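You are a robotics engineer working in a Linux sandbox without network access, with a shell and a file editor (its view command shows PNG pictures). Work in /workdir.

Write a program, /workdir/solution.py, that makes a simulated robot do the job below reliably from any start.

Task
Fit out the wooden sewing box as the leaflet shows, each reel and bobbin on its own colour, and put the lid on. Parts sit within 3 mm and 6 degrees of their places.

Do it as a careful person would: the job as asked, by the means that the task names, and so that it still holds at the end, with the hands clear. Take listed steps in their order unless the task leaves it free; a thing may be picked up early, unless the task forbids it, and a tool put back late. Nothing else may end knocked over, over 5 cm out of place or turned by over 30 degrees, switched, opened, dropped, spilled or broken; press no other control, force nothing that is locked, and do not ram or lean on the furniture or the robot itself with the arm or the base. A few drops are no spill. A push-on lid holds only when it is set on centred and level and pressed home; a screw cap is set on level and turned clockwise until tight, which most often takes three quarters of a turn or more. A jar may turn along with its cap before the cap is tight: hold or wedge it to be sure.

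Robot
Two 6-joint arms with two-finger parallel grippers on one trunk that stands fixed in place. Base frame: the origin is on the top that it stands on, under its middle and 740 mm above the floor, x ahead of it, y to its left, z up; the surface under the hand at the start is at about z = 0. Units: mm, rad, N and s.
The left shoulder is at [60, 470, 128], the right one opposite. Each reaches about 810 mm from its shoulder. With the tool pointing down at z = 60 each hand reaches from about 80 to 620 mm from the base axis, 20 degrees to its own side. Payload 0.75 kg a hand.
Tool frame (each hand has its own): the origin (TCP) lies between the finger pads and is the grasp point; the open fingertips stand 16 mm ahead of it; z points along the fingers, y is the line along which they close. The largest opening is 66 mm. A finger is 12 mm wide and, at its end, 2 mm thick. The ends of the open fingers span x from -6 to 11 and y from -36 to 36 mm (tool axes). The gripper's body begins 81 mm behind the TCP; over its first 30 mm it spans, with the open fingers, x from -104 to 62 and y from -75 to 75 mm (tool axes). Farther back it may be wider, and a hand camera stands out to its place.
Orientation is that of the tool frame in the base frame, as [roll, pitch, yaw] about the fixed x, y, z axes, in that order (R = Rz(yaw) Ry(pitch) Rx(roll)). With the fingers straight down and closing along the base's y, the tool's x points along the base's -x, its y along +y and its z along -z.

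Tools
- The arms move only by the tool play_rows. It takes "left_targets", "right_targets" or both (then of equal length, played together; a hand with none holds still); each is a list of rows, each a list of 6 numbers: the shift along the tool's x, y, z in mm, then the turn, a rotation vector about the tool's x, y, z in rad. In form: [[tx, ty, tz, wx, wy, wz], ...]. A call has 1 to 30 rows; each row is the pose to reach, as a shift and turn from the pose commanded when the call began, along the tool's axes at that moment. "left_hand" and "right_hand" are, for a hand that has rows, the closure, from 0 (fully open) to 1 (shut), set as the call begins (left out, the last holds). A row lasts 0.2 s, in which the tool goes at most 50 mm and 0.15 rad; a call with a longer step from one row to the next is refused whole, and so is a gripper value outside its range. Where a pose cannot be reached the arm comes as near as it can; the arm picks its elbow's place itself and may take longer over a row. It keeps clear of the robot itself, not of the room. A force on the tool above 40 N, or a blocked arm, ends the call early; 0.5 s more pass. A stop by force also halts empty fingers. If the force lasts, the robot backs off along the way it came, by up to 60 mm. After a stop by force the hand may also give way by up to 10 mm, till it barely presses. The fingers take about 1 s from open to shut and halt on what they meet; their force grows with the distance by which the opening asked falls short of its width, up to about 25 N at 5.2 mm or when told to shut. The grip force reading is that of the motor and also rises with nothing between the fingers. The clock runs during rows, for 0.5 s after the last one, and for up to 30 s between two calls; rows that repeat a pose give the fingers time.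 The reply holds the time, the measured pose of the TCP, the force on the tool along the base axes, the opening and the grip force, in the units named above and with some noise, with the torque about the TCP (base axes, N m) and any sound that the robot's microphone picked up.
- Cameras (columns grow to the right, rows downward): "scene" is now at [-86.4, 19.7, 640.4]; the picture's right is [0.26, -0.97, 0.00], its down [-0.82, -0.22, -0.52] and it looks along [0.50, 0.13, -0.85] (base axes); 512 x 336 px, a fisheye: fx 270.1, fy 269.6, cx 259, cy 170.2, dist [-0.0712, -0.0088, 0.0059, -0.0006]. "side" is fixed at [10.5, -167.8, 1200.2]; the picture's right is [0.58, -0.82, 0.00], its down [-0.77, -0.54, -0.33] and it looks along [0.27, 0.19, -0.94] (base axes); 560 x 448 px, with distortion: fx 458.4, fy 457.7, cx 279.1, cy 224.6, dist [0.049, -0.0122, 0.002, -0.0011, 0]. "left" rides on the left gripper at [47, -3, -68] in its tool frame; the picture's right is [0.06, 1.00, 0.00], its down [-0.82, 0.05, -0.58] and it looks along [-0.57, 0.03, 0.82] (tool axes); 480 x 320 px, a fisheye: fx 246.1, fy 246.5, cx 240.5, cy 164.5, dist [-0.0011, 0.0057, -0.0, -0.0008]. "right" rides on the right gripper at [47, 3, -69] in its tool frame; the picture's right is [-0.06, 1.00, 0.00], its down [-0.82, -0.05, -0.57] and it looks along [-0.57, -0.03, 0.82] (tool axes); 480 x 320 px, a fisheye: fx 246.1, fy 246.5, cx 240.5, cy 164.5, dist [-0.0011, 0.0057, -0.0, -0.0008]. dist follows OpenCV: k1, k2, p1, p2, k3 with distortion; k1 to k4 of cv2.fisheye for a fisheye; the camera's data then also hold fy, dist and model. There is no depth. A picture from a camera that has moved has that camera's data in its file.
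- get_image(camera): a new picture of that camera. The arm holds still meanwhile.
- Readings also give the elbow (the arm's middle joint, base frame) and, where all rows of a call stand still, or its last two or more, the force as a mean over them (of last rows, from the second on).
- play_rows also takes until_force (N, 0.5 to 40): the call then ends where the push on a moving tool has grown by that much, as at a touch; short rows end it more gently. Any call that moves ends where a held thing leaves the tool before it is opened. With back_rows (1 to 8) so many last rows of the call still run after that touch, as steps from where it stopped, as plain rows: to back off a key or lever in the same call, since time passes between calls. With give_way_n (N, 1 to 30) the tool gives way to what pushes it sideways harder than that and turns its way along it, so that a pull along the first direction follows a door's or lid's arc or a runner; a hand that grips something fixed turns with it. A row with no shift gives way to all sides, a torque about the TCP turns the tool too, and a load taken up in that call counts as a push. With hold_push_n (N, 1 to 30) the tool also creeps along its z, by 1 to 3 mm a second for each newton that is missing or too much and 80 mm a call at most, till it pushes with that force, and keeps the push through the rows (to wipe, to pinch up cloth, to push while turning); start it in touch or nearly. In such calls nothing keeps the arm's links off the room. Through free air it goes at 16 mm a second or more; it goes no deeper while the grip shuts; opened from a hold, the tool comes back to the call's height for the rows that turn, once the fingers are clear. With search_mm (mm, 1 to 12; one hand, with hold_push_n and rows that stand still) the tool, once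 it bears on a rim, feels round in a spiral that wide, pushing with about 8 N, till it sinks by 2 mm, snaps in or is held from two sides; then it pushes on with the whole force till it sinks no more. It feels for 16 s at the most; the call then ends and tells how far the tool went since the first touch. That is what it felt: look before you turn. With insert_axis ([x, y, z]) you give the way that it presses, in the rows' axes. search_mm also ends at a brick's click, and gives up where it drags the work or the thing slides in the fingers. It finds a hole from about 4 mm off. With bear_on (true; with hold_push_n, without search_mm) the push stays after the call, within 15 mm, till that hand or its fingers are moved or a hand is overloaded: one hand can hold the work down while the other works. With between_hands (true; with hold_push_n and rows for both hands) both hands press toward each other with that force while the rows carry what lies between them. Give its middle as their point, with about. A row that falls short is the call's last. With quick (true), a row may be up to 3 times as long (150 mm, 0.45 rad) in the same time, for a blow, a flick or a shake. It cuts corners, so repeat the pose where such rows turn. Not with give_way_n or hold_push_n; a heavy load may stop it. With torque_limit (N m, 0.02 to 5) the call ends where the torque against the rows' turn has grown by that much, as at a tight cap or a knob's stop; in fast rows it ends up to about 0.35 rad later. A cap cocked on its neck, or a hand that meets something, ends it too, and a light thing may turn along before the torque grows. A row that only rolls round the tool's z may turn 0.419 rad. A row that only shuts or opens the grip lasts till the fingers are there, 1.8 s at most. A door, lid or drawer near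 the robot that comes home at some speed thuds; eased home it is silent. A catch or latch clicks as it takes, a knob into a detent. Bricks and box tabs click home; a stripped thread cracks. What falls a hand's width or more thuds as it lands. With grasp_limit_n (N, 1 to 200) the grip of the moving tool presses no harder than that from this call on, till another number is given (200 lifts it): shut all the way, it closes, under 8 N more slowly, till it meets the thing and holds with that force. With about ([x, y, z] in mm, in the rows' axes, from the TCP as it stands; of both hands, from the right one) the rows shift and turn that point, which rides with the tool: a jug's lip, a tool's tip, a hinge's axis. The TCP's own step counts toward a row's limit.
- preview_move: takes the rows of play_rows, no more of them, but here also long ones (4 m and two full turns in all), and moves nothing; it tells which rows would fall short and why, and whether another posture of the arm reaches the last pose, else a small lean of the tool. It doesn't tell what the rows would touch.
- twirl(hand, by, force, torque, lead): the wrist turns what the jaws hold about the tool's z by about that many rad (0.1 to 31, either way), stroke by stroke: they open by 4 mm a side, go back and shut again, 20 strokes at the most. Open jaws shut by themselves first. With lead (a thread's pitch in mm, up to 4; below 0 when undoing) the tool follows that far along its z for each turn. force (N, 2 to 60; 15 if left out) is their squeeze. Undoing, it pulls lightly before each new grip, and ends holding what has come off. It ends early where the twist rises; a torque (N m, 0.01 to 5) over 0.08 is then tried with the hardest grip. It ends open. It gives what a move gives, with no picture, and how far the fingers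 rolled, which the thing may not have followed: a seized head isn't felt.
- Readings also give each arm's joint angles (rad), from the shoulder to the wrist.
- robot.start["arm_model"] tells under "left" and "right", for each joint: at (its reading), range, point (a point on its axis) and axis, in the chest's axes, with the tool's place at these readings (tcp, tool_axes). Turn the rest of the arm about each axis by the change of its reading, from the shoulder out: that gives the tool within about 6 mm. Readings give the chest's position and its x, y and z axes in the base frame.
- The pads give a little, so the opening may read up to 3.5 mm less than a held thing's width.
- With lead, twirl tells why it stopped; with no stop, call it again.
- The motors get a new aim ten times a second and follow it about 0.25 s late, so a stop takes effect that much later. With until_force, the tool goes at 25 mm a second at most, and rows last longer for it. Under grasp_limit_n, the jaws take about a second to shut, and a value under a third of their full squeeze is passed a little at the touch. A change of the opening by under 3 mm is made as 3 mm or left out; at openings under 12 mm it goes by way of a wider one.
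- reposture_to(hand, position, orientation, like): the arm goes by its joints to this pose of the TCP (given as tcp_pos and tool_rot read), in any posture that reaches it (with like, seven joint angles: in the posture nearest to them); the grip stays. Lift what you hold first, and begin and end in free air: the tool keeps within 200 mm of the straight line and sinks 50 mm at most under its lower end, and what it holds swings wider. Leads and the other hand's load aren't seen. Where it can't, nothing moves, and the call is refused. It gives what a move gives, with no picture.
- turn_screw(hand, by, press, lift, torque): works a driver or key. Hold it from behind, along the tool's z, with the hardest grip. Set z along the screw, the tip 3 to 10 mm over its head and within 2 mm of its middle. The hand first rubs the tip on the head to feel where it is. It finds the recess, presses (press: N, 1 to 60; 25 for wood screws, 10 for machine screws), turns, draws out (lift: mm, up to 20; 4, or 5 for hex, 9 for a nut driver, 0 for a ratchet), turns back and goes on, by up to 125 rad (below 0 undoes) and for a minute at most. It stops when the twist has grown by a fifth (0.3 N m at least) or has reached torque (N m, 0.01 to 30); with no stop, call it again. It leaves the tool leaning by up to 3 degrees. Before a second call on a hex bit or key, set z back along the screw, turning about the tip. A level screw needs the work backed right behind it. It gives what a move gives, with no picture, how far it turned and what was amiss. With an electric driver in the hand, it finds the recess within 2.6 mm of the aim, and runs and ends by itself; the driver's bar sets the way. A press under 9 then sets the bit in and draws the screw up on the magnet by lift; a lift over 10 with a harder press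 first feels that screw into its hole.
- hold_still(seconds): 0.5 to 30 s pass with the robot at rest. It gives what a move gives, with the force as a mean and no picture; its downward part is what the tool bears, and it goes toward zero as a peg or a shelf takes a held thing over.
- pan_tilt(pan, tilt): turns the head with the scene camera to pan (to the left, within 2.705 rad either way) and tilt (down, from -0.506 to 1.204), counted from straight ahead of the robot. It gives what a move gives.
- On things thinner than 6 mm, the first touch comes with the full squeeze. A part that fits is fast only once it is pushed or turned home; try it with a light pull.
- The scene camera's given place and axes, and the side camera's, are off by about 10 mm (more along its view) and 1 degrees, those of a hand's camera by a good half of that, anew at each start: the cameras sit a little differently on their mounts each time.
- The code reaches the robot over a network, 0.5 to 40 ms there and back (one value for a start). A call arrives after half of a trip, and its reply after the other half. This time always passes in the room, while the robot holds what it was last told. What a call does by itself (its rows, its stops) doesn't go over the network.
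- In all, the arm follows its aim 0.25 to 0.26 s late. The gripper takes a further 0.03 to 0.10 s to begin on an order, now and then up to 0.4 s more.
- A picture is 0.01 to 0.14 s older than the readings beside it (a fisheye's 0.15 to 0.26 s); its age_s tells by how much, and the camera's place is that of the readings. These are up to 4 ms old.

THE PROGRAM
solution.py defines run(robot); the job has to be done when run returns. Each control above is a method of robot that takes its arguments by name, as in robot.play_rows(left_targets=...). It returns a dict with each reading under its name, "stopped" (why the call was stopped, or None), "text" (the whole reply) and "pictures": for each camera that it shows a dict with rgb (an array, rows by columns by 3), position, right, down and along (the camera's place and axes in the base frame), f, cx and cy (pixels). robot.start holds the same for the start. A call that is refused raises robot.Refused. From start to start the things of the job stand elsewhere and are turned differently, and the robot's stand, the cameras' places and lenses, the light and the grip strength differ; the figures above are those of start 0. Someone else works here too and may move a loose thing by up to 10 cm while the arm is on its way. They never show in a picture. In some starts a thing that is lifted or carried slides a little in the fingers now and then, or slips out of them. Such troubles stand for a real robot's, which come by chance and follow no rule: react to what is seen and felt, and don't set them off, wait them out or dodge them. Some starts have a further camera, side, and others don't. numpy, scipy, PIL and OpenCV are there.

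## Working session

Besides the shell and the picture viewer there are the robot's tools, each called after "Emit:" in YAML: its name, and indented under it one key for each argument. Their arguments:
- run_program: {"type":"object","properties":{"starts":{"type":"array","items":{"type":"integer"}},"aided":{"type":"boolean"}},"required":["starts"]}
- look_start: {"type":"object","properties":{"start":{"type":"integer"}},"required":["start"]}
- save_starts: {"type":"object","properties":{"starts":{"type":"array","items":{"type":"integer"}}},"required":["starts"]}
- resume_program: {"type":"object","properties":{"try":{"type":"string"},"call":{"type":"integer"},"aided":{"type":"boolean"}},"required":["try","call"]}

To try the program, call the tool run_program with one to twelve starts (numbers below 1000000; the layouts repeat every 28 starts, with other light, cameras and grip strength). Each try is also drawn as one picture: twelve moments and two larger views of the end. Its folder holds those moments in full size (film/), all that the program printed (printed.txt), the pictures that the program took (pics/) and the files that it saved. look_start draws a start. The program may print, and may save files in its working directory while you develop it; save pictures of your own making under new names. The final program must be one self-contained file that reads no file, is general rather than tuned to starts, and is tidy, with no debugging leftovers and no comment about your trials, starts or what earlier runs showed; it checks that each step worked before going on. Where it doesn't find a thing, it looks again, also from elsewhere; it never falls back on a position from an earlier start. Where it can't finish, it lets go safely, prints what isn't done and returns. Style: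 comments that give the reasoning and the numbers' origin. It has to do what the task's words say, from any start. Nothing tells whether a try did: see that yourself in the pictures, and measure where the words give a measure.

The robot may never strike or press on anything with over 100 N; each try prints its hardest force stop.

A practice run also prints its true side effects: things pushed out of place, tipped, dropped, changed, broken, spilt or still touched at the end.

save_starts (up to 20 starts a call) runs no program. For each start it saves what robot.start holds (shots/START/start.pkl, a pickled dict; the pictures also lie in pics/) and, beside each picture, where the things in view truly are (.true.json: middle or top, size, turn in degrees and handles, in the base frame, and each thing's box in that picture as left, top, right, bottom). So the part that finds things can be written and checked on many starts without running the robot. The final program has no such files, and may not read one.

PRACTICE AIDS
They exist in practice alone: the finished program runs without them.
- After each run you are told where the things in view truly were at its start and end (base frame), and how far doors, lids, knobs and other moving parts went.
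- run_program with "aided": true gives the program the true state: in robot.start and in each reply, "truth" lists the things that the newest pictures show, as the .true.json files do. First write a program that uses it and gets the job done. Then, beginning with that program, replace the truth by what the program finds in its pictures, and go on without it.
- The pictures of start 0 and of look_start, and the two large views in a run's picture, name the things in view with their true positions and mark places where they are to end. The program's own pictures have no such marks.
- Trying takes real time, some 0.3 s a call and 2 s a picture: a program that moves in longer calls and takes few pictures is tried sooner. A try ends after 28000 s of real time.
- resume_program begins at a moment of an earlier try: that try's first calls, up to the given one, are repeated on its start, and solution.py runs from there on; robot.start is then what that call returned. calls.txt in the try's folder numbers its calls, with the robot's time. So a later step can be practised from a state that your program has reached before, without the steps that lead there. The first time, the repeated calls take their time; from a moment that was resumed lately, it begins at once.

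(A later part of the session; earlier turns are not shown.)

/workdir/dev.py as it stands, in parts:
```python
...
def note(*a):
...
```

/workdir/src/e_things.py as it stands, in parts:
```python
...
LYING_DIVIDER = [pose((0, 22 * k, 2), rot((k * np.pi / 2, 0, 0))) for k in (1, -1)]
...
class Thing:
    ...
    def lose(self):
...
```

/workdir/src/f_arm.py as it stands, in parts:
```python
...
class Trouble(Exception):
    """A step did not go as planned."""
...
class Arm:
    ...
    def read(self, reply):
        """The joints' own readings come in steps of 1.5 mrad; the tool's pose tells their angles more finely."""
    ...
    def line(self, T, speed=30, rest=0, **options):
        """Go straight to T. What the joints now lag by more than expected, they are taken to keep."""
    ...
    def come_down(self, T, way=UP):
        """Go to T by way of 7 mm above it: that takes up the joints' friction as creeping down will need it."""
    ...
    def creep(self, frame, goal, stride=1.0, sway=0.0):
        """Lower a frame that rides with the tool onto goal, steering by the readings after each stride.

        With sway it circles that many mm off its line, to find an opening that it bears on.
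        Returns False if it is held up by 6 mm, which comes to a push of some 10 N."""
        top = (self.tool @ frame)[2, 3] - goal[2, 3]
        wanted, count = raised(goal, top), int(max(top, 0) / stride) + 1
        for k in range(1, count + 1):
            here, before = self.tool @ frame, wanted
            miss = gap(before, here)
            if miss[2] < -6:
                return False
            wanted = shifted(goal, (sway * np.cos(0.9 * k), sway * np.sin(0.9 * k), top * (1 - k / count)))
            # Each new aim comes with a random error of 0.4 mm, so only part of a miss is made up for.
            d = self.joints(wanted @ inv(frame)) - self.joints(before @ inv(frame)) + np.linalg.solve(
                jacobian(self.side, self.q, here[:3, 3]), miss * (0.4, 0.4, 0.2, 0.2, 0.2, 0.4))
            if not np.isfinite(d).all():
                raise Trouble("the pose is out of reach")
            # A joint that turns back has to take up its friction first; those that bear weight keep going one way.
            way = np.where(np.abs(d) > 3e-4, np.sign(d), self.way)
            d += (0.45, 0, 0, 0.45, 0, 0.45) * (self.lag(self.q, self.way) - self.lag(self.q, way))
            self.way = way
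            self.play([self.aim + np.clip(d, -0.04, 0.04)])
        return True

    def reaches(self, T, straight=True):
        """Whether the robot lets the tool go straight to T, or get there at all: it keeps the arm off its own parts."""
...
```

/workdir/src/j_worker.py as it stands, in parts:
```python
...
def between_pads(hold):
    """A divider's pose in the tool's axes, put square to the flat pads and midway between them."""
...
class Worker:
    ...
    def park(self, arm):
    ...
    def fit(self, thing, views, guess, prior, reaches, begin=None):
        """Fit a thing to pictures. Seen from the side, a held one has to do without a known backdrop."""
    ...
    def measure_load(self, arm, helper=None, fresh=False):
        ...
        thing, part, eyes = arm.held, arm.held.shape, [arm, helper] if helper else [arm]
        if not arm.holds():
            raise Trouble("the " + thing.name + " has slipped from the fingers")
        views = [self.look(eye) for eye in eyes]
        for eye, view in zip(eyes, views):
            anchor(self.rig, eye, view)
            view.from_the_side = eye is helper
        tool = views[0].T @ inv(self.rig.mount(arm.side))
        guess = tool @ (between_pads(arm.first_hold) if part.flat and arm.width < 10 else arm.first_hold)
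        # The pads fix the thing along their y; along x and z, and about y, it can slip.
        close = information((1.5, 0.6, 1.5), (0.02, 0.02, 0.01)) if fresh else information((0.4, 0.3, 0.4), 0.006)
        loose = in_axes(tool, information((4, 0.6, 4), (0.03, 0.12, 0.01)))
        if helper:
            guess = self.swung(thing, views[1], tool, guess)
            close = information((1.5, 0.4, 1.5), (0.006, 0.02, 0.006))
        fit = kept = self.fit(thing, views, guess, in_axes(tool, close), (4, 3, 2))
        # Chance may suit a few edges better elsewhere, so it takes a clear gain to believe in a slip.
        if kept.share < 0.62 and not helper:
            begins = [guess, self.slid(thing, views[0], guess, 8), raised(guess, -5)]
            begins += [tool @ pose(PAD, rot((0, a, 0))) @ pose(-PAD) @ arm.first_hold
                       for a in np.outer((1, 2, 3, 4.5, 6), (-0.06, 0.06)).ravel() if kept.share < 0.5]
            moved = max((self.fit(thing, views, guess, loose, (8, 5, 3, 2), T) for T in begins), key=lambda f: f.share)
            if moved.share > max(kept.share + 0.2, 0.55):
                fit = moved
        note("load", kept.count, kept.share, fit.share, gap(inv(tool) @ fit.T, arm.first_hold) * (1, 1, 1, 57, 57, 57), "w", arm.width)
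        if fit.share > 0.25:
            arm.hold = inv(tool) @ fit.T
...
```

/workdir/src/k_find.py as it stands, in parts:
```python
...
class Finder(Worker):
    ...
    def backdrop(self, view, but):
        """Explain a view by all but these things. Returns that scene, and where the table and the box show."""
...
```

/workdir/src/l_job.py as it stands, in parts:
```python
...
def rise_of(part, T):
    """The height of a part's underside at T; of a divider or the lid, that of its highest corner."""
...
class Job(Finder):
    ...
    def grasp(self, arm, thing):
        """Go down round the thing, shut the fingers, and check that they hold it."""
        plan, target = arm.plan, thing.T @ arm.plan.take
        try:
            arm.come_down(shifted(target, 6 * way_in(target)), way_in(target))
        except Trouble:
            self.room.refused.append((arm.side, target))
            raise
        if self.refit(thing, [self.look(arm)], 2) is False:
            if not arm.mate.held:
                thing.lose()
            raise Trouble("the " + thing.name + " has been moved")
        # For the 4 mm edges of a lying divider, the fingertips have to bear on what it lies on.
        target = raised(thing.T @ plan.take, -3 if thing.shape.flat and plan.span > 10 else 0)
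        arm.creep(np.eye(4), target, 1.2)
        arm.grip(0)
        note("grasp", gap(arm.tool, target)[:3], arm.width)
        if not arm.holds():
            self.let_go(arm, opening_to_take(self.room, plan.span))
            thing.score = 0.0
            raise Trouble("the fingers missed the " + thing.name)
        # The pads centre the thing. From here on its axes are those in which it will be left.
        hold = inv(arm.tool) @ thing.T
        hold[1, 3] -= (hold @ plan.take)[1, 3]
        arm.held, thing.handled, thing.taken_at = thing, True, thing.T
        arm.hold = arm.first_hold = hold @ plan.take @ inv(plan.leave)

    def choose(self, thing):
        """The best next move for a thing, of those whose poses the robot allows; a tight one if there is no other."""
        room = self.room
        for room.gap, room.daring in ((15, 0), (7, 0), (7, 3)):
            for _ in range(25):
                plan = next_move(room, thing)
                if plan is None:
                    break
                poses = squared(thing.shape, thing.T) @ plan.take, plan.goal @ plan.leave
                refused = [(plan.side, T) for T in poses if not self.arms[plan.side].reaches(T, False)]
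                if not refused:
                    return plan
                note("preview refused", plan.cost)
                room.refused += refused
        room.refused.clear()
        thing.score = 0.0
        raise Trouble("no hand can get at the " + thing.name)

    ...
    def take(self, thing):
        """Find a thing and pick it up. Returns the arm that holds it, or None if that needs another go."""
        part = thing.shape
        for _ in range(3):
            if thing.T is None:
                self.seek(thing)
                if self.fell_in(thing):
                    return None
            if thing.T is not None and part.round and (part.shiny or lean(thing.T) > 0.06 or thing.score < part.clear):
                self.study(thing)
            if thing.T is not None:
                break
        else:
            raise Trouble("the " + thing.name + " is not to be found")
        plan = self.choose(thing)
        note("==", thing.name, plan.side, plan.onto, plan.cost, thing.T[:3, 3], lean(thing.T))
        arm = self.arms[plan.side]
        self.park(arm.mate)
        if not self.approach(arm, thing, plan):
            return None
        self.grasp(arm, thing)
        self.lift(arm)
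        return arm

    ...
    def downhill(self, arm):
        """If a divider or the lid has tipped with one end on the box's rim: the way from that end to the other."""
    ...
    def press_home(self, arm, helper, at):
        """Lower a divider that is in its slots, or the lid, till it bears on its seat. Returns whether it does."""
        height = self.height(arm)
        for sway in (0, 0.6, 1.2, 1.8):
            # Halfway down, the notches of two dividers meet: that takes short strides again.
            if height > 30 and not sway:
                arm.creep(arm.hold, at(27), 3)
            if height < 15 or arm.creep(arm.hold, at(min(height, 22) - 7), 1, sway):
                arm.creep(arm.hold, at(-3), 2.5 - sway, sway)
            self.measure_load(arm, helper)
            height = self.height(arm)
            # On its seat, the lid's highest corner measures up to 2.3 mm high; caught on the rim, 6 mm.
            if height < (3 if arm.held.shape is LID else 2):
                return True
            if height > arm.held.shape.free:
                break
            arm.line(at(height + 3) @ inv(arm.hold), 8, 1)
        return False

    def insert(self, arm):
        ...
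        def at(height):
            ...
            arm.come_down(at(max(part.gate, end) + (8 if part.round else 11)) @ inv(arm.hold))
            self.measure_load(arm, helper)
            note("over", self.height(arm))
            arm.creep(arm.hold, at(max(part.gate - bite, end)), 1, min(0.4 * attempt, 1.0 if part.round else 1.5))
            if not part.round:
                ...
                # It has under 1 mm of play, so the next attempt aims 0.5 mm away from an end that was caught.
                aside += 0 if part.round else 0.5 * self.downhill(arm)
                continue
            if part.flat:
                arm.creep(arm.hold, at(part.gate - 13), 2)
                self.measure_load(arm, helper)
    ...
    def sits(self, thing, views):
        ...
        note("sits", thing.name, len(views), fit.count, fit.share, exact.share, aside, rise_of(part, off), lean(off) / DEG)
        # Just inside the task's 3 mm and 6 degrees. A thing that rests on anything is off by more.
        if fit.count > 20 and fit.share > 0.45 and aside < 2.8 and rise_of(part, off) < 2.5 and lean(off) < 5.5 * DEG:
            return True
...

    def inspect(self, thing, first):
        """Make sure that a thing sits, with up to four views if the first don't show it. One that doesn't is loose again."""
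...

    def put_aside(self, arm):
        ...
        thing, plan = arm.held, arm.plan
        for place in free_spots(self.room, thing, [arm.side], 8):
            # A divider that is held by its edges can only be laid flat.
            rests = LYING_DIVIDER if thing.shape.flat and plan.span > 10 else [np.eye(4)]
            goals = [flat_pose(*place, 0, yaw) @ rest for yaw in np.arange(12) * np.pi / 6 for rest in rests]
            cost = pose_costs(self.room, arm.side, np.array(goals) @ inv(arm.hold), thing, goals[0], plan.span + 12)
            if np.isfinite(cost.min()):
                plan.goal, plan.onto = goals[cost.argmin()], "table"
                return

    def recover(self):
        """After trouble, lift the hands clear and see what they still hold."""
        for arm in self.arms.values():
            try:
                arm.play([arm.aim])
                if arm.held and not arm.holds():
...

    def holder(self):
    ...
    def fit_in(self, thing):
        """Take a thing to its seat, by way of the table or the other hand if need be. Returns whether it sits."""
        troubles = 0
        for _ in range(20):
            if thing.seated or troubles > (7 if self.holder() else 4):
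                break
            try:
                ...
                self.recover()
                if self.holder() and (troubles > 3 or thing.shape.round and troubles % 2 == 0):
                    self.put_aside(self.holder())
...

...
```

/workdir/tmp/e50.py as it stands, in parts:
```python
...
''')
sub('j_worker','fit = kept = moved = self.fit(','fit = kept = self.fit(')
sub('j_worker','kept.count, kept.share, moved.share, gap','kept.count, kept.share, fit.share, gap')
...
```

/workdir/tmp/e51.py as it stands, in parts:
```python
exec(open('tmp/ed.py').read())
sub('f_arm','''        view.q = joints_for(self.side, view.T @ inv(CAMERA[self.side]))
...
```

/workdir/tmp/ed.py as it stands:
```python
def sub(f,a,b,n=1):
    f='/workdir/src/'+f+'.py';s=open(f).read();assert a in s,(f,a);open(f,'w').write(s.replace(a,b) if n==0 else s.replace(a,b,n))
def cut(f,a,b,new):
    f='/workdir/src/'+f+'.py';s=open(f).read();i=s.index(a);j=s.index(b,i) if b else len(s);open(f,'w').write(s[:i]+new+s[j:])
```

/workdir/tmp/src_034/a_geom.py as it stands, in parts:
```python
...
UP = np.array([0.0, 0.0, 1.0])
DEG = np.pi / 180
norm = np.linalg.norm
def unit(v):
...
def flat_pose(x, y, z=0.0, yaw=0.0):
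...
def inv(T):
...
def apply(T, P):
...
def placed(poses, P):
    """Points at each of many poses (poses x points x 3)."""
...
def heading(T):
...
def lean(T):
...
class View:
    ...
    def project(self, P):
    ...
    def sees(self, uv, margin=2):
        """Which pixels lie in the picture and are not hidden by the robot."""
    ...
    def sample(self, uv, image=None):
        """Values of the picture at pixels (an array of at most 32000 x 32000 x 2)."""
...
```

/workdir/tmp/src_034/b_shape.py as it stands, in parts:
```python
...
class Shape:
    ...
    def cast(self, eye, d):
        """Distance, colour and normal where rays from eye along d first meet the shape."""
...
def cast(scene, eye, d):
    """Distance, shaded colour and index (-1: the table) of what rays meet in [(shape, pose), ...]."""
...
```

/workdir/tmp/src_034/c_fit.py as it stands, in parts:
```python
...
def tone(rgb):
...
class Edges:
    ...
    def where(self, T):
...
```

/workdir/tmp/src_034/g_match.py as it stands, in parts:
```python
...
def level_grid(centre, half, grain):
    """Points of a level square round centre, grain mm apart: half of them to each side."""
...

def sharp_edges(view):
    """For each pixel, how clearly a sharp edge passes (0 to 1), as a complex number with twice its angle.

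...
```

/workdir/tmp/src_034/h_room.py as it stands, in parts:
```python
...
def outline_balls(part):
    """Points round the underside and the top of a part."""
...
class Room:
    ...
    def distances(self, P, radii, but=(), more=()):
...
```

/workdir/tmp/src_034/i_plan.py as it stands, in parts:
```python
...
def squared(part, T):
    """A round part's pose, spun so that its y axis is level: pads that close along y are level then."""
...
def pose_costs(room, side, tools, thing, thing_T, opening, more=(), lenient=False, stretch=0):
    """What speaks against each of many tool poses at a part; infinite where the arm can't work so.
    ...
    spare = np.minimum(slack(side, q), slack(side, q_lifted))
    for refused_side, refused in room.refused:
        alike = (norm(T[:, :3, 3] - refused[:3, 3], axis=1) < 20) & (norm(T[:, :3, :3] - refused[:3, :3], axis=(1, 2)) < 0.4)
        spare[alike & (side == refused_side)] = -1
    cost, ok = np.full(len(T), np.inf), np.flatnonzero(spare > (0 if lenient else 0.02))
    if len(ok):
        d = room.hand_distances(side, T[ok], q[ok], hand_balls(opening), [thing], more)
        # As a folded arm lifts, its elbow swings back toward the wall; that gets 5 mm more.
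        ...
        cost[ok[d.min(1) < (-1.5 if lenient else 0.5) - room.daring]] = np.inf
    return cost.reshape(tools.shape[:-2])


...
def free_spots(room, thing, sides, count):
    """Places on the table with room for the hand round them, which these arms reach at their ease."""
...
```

```bash
cd /workdir; grep -n "TROUBLE\|==\| box " runs/036_start113/notes.txt | cut -c1-130; grep "sits yellow bobbin" runs/036_start113/notes.txt | head -20; echo; sed -n '/== lid/,$p' runs/036_start114/notes.txt | grep -v "over\|load" | cut -c1-130 | head -70
```

```text
1:  2 box 0.87
77: 26 == long divider right seat 4.83 [ 355.  -195.5    8. ] 0.00
186:114 == short divider right hand 5.09 [ 371.8 -134.     8. ] 0.00
216:134 == short divider right seat 9.60 [ 361.8 -166.7    8. ] 0.00
244:152 == yellow reel left seat 2.29 [554.5 306.4  -0. ] 0.03
265:158 == green reel left seat 0.84 [217.5 507.6   0.1] 0.03
284:165 == blue reel left seat 1.40 [480.1  55.8  -0.1] 0.02
303:172 == red reel left seat 0.41 [513.6 374.7  -0.1] 0.02
319:179 == yellow bobbin left seat 3.19 [356. 331.  15.] 0.01
341:188 == green bobbin left seat 2.96 [355.3 392.6  14.7] 0.05
358:194 == blue bobbin left seat 3.08 [354.2 454.1  14.6] 0.04
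375:200 == red bobbin left seat 3.33 [348.6 278.2  14.6] 0.02
391:206 == tape measure left seat 13.80 [111.7 182.1   0.1] 0.02
409:216 == needle case left seat 0.19 [194.8 215.   -0.1] 0.01
427:226 == thimble left seat 0.88 [384.7 344.1   8.2] 0.02
435:230 box 0.85
452:240 == pincushion left table 12.24 [222.9 407.7   4.6] 0.27
461:245 == pincushion left seat 5.53 [161.6 259.9   0.3] 0.02
494:257 == lid right seat 3.53 [ 445.9 -345.4    0. ] 0.00
506:266 box 0.85
185 sits yellow bobbin 1 63 0.35 0.50 0.61 -0.17 2.30
186 sits yellow bobbin 2 134 0.22 0.24 0.60 -0.88 3.27
187 sits yellow bobbin 3 170 0.32 0.26 1.08 -1.10 4.74
188 sits yellow bobbin 4 231 0.32 0.24 0.79 -1.22 3.50
255 sits yellow bobbin 2 124 0.39 0.30 0.89 -1.55 4.74
256 sits yellow bobbin 3 160 0.40 0.25 0.92 -1.79 5.72
257 sits yellow bobbin 4 173 0.52 0.30 0.71 -2.22 4.94

170 == lid right seat 1.70 [ 435.1 -428.3    0. ] 0.00
171 refit lid 401 0.97 [ 0.2  0.1 -0.2]
172 refit lid 315 0.82 [-0.1 -0.1  0.2]
172 grasp [ 0.2  0.3 -1. ] 26.80
173 spin 0.07 [0.1]
175 helper 0.75
177 arrive [(411, (0.56)), (389, (0.74))]
179 off [-0.7  0.2 13. ] [ 0.3 -0.5  0. ] [ 5.8 10.  -1.3]
181 off [-0.3  0.   4.6] [-0.2  0.3 -0.1] [ 4.3  6.8 -0.1]
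183 off [-0.9 -0.4 17.3] [ 0.1 -0.1 -0.2] [ 3.5  5.5 -1.1]
185 off [-0.2 -0.   8.6] [-0.4  0.5  0. ] [ 2.7  3.8 -0.2]
187 off [-1.1  0.4 14. ] [ 0.3 -0.3 -0.1] [0.5 0.2 0.8]
189 off [-0.1 -1.5  4. ] [-1.8  0.1 -0.3] [3.2 8.2 6.7]
191 off [-1.2  0.3 16.9] [-0.8  0.4 -0.3] [5.2 9.7 0. ]
193 off [-1.7  0.1 15.6] [-0.4  0.8 -0.2] [-1.3 -3.4 -0.5]
195 off [ 0.3  0.2 18.8] [-0.   0.   0.1] [ 5.   7.6 -0.4]
197 off [-1.9 -1.4 16.2] [-0.4  0.7 -0.2] [2.7 3.6 0. ]
199 off [-0.1  0.2 18.8] [-0.1  0.3  0.2] [ 1.3  4.3 -2.6]
201 off [-0.4 -1.3 15.1] [-0.4  0.6  0.1] [ 1.4  1.9 -0.8]
203 off [-0.2  1.2 12.6] [ 0.3 -0.3 -0.1] [1.  1.7 1.5]
205 off [ 2.7 -0.1  3.7] [ 0.1 -1.2 -0.2] [3.3 5.5 6.8]
207 off [-0.9 -0.  16.1] [-0.3  0.1  0. ] [ 1.4  2.2 -3.2]
209 off [-0.3 -1.  13. ] [-0.3  0.6 -0.2] [-0.3 -0.6 -1.6]
211 off [-0.7  0.7 20. ] [-0.2  0.3  0.3] [4.2 8.6 0.5]
213 off [-1.  -0.9 16.9] [-0.5  0.6  0.1] [0.6 1.7 0.3]
215 off [-1.3  1.3 12.9] [ 0.5 -0.1 -0.1] [0.8 2.1 1.1]
217 off [1.9 0.6 3.7] [ 0.  -1.1 -0. ] [1.1 2.9 6.1]
217 TROUBLE Trouble('the lid would not go in')
218 spin 0.08 [0.1]
220 helper 0.78
222 arrive [(436, (0.59)), (415, (0.79))]
224 off [-0.9 -0.3 10.7] [ 0.3 -0.3  0.2] [-2.4 -4.5 -1.4]
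226 off [ 0.3 -0.1  1.2] [ 0.1 -0.2  0. ] [-0.1  1.4  0. ]
226 off [ 0.3 -0.1  1.2] [ 0.1 -0.2  0. ] [-0.1  1.4  0. ]
228 off [-0.6  0.1  0.8] [ 0.3  0.  -0. ] [2.5 2.3 8. ]
228 attempts 1
229 sits lid 1 183 0.86 0.86 0.96 0.83 0.13
231 sits lid 2 563 0.72 0.72 0.64 1.04 0.15
```

```bash
cd /workdir; sed -n 77,186p runs/036_start113/notes.txt | grep -v "over\|load" | cut -c1-130 | head -70
```

```text
 26 == long divider right seat 4.83 [ 355.  -195.5    8. ] 0.00
 27 large rack 40 0.71 0.46 207 0.78 [ 0.  -0.4]
 27 large rack 40 0.71 0.37 184 0.71 [-0.  -0.3]
 27 refit long divider 142 0.84 [-0.8  0.   0.3]
 28 refit long divider 166 0.70 [-0.4  0.1  1. ]
 28 grasp [ 0.  -0.4 -1.1] 2.90
 29 stands [(90, (0.62)), (90, (0.62))]
 29 spin 0.09 [0.1]
 31 helper 0.85
 33 arrive [(725, (0.84)), (1000, (0.86))]
 35 off [-1.8 -0.8 62. ] [ 0.2 -0.2  0. ] [1.1 1.6 2.2]
 37 off [11.3 -1.3 29.5] [ -0.4 -12.9   0.2] [0.6 3.5 0.9]
 39 off [-1.8 -0.7 63.2] [ 0.2 -0.4 -0.2] [0.1 0.4 2.4]
 41 off [-1.5  1.2 50.2] [-0.3  0.4 -0.5] [0.6 6.9 3.9]
 43 off [-6.8  2.9 65.9] [0.8 0.4 0.1] [ 0.2 -0.8  2.4]
 45 off [ 8.1 -0.4 45.1] [ 0.4 -5.6  0.4] [2.7 5.4 6.4]
 47 off [-6.1  1.4 64.2] [ 0.1 -1.5 -0.2] [5.5 6.7 0. ]
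 49 off [ 2.3 -0.2 55.7] [ 0.7 -0.8  0.2] [4.5 8.4 3.8]
 51 off [-6.6 -0.4 64.2] [ 0.2 -0.1 -0. ] [1.3 1.5 2.2]
 53 off [ 9.2  0.5 43.6] [ 0.3 -6.3  0.1] [3.7 5.3 6. ]
 55 off [-1.6 -1.5 61.7] [ 0.1 -1.5  0.2] [1.9 1.4 2.7]
 57 off [-1.4 -0.3 45.1] [-0.4 -0.4  0. ] [-4.6 -4.5 -0.3]
 59 off [-1.6  0.7 42.3] [-0.1  0.9 -0. ] [-0.4 -0.2  4.3]
 59 off [-1.6  0.7 42.3] [-0.1  0.9 -0. ] [-0.4 -0.2  4.3]
 61 off [-1.4  0.9 14.6] [ 0.5  2.3 -0.3] [-1.1 -9.8 14.4]
 63 off [-1.   0.9 22.4] [ 0.4 -0.  -0.1] [-0.9 -3.2 -0.4]
 65 off [-0.3  0.6 27. ] [ 0.4 -1.2 -0. ] [ 1.8 -0.5 -1.3]
 67 off [-1.1  0.2 30.2] [0.4 0.2 0.1] [ 0.5  0.2 -0.7]
 69 off [-2.4  0.5 62.9] [ 0.  -0.1  0.2] [1.2 1.  1.3]
 71 off [-0.9  0.4 47.1] [ 0.  -0.   0.2] [-1.3 -6.3  2.5]
 73 off [-1.  -0.2 43.2] [ 0.2  0.8 -0. ] [3.4 0.  2.8]
 73 off [-1.  -0.2 43.2] [ 0.2  0.8 -0. ] [3.4 0.  2.8]
 75 off [-1.5  0.1 21.2] [ 0.2  2.4 -0. ] [ 0.6 -0.1 11.7]
 77 off [-1.   0.2 28.5] [ 0.1 -0.   0.2] [ 0.  -3.1 -2. ]
 79 off [-0.5  0.4 32.8] [ 0.4 -1.   0. ] [ 4.6  2.7 -2.4]
 81 off [-1.  -0.4 33.5] [ 0.2 -0.2  0.1] [ 3.9  4.  -1.1]
 83 off [-2.2  0.1 64.4] [0.3 0.2 0.3] [1.5 0.3 2.1]
 85 off [-5.2 -2.  50.2] [-0.1  3.4  0.4] [ 0.2 -0.3  1.6]
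 87 off [-0.9 -0.1 64. ] [0.  0.3 0.1] [0.7 1.3 2.9]
 89 off [-0.9 -0.4 47. ] [ 0.2  0.4 -0.1] [2.6 1.2 2.5]
 91 off [-0.2 -0.3 36.3] [ 0.   0.3 -0. ] [-3.5 -6.5 -1.3]
 91 off [-0.2 -0.3 36.3] [ 0.   0.3 -0. ] [-3.5 -6.5 -1.3]
 93 off [-1.2 -0.2 19.8] [ 0.1  2.1 -0.1] [1.9 4.  9.4]
 95 off [-1.   0.3 29.2] [ 0.3 -0.2  0.1] [-1.  -5.3  0.9]
 97 off [-1.1  0.3 36.6] [ 0.3 -0.   0.1] [ 2.9  2.7 -0.1]
 99 off [-0.8  0.4 43.5] [ 0.4 -0.6  0.1] [ 1.8 -1.2 -1.3]
101 off [-2.6  0.4 64.3] [ 0.4  0.  -0.2] [0.6 0.1 2.8]
103 off [-1.1  1.  47.6] [ 0.1  0.4 -0.3] [ 2.2 -0.9  3.3]
105 off [-1.4 -0.1 42.8] [ 0.2  1.3 -0.1] [ 0.4 -3.7  5.1]
105 off [-1.4 -0.1 42.8] [ 0.2  1.3 -0.1] [ 0.4 -3.7  5.1]
107 off [-1.5  0.6 20.2] [ 0.2  2.5 -0. ] [ 0.  -5.  15.6]
109 off [-0.8 -0.  17.1] [ 0.4  1.9 -0.1] [1.2 3.3 6.8]
111 off [-0.8  0.4 11.7] [ 0.9  1.8 -0.4] [3.8 5.8 4.6]
113 off [-0.6  0.5 -0.4] [ 0.  -0.  -0.1] [-4.1 -4.9  7.5]
113 attempts 10
114 sits long divider 1 60 0.73 0.73 0.48 -0.02 0.05
114 == short divider right hand 5.09 [ 371.8 -134.     8. ] 0.00
```

```bash
cd /workdir; rm -rf tmp/src_036; cp -r src tmp/src_036; cat > tmp/e1.py <<'E'
exec(open('tmp/ed.py').read())
sub('l_job','''                poses = squared(thing.shape, thing.T) @ plan.take, plan.goal @ plan.leave
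                refused = [(plan.side, T) for T in poses if not self.arms[plan.side].reaches(T, False)]
''','''                # The robot also refuses a pose for which the other arm is in the way.
                arm = self.arms[plan.side]
                self.park(arm.mate)
                poses = squared(thing.shape, thing.T) @ plan.take, plan.goal @ plan.leave
                refused = [(plan.side, T) for T in poses if not arm.reaches(T, False)]
''')
sub('l_job','''        arm = self.arms[plan.side]
        self.park(arm.mate)
        if not self.approach''','''        arm = self.arms[plan.side]
        if not self.approach''')
sub('i_plan','''    for refused_side, refused in room.refused:
        alike = (norm(T[:, :3, 3] - refused[:3, 3], axis=1) < 20) & (norm(T[:, :3, :3] - refused[:3, :3], axis=(1, 2)) < 0.4)
        spare[alike & (side == refused_side)] = -1
''','')
sub('i_plan','''    return cost.reshape(tools.shape[:-2])
''','''    for refused_side, refused in room.refused:
        off = T - refused
        alike = (norm(off[:, :3, 3], axis=1) < 20) & (norm(off[:, :3, :3], axis=(1, 2)) < 0.4)
        cost[alike & (side == refused_side)] += 30 if lenient else np.inf
    return cost.reshape(tools.shape[:-2])
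''')
sub('j_worker','''        guess = tool @ (between_pads(arm.first_hold) if part.flat and arm.width < 10 else arm.first_hold)
''','''        edge_on = part.flat and arm.width < 10
        guess = tool @ (between_pads(arm.first_hold) if edge_on else arm.first_hold)
''')
sub('j_worker','''        if kept.share < 0.62 and not helper:
''','''        # A divider is seen edge on by the hand that holds it: only the helper can tell how that has slipped.
        if kept.share < 0.62 and not helper and not edge_on:
''')
sub('l_job','''            thing.score = 0.0
            raise Trouble("the fingers missed''','''            thing.score = 0.0
            if not (thing.shape.round or arm.mate.held):
                thing.lose()
            raise Trouble("the fingers missed''')
cut('l_job','''        for place in free_spots(self.room, thing, [arm.side], 8):''','''    def recover''','''        # A divider that is held by its edges can only be laid flat.
        rests = LYING_DIVIDER if thing.shape.flat and plan.span > 10 else [np.eye(4)]
        outline, yaws = outline_balls(thing.shape), heading(thing.taken_at) + np.arange(12) * np.pi / 6
        for place in [*free_spots(self.room, thing, [arm.side], 8), thing.taken_at[:2, 3]]:
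            goals = np.array([flat_pose(*place, 0, yaw) @ rest for yaw in yaws for rest in rests])
            cost = pose_costs(self.room, arm.side, goals @ inv(arm.hold), thing, goals[0], plan.span + 12)
            room_left = self.room.distances(placed(goals, outline[:, :3]), outline[:, 3], [thing], [(self.room.feet, np.eye(4))])
            cost += np.where(room_left[:, 1:].min(1) > 4, 0, np.inf)
            if np.isfinite(cost.min()):
                plan.goal, plan.onto = goals[cost.argmin()], "table"
                return

''')
sub('l_job','''        troubles = 0
        for _ in range(20):
            if thing.seated or troubles > (7 if self.holder() else 4):''','''        troubles = 0
        self.room.refused.clear()
        for _ in range(30):
            if thing.seated or troubles > (11 if self.holder() else 7):''')
sub('l_job','''                if self.holder() and (troubles > 3 or thing.shape.round and troubles % 2 == 0):''','''                # A new grasp may help; but a divider or the lid is awkward to put down, so it gets more tries first.
                if self.holder() and troubles % (2 if thing.shape.round else 4) == 0:''')
# seat check
sub('g_match','''def sharp_edges(view):''','''def presence(view, shape, T, scene):
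    """How much of the contrast that a part at T would add to an explained view is in it.

    That is over a third where the part is there, and less where it isn't, even on a spot of its own colour."""
    eye = view.T[:3, 3]
    P = level_grid(apply(T, UP * shape.height / 2), 24, max(shape.width, shape.height) / 24).reshape(-1, 3)
    rays, uv = unit(P - eye), view.project(P)
    drawn = tone(cast([(shape, T), *scene], eye, rays)[1]) - tone(cast(scene, eye, rays)[1])
    near = (cv2.dilate(np.uint8(drawn.any(1)).reshape(49, 49), np.ones((5, 5))).ravel() > 0) & view.sees(uv)
    drawn = (drawn - drawn[near].sum(0) / max(near.sum(), 1)) * near[:, None]
    return (view.sample(uv, view.rest) * drawn).sum() / ((drawn ** 2).sum() + 1e-6)


def sharp_edges(view):''')
cut('l_job','''        # Just inside the task's 3 mm''','''    def inspect''','''        # Edges alone won't do: the bare post has the thimble's, and the yellow bobbin has few on its yellow spot.
        there = not part.round or any(presence(v, part, seat, self.backdrop(v, [thing])[0]) > 1 / 3 for v in views)
        note("there", there)
        # Just inside the task's 3 mm and 6 degrees. A thing that rests on anything is off by more.
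        within = aside < 2.8 and rise_of(part, off) < 2.5 and lean(off) < 5.5 * DEG
        if there and within and fit.count > 20 and fit.share > 0.45:
            return True
        elsewhere = fit.share > max(0.45, exact.share + 0.12) or exact.share < 0.2 and thing.name != "yellow bobbin"
        return False if fit.count > 60 and (elsewhere or not there) else None

''')
# stalls
sub('f_arm','''        Returns False if it is held up by 6 mm, which comes to a push of some 10 N."""
        top = (self.tool @ frame)[2, 3] - goal[2, 3]
''','''        Returns False if it is held up: by 6 mm, which comes to a push of some 10 N, or by 11 mm
        if the force shows no touch, for then it may be the shoulder's friction that holds it."""
        top, touch = (self.tool @ frame)[2, 3] - goal[2, 3], self.force[2] + 3
''')
sub('f_arm','''            if miss[2] < -6:''','''            if miss[2] < (-6 if self.force[2] > touch else -11):''')
sub('l_job','''            arm.line(at(height + 3) @ inv(arm.hold), 8, 1)
''','''            arm.come_down(at(height) @ inv(arm.hold))
''')
sub('l_job','''                aside += 0 if part.round else 0.5 * self.downhill(arm)
                continue
            if part.flat:
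''','''                aside = aside if part.round else np.clip(aside + 0.5 * self.downhill(arm), -1, 1)
                continue
            if part.flat:
                # Inside the slots it is aimed at their middle: an end that rubs stays behind, and it jams.
                doubt = np.zeros(3)
''')
E
python3 tmp/e1.py; ./build; grep -n "def sample" -A8 src/a_geom.py; grep -n "def level_grid" -A6 src/*.py; grep -n "def heading" -A4 src/a_geom.py; grep -n "def flat_pose" -A4 src/a_geom.py
```

```text
140:    def sample(self, uv, image=None):
141-        """Values of the picture at pixels (an array of at most 32000 x 32000 x 2)."""
142-        image = self.smooth if image is None else image
143-        uv = uv.astype(np.float32)
144-        if uv.ndim == 2:
145-            return self.sample(uv[None], image)[0]
146-        return cv2.remap(image, uv[..., 0], uv[..., 1], cv2.INTER_LINEAR, borderMode=cv2.BORDER_REPLICATE)
147-
148-
src/g_match.py:4:def level_grid(centre, half, grain):
src/g_match.py-5-    """Points of a level square round centre, grain mm apart: half of them to each side."""
src/g_match.py-6-    x, y = np.mgrid[-half:half + 1, -half:half + 1] * float(grain)
src/g_match.py-7-    return np.stack([x, y, 0 * x], -1) + centre
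src/g_match.py-8-
src/g_match.py-9-
src/g_match.py-10-def extent(group):
77:def heading(T):
78-    return np.arctan2(T[1, 0], T[0, 0])
79-
80-
81-def lean(T):
42:def flat_pose(x, y, z=0.0, yaw=0.0):
43-    return pose((x, y, z), rot((0, 0, yaw)))
44-
45-
46-def inv(T):
```

```bash
cd /workdir; cat > tmp/e1.py <<'E'
exec(open('tmp/ed.py').read())
sub('l_job','''        # Just inside the task's 3 mm and 6 degrees. A thing that rests on anything is off by more.
        within = aside < 2.8 and rise_of(part, off) < 2.5 and lean(off) < 5.5 * DEG
''','''        # Just inside the task's 3 mm and 6 degrees. A reel or bobbin that is down on its peg can't lean.
        within = aside < 2.8 and rise_of(part, off) < 2.5 and (part.flips or lean(off) < 5.5 * DEG)
''')
E
python3 tmp/e1.py; ./build; python3 -c "import ast;ast.parse(open('solution.py').read())"
```

```text
(no output)
```

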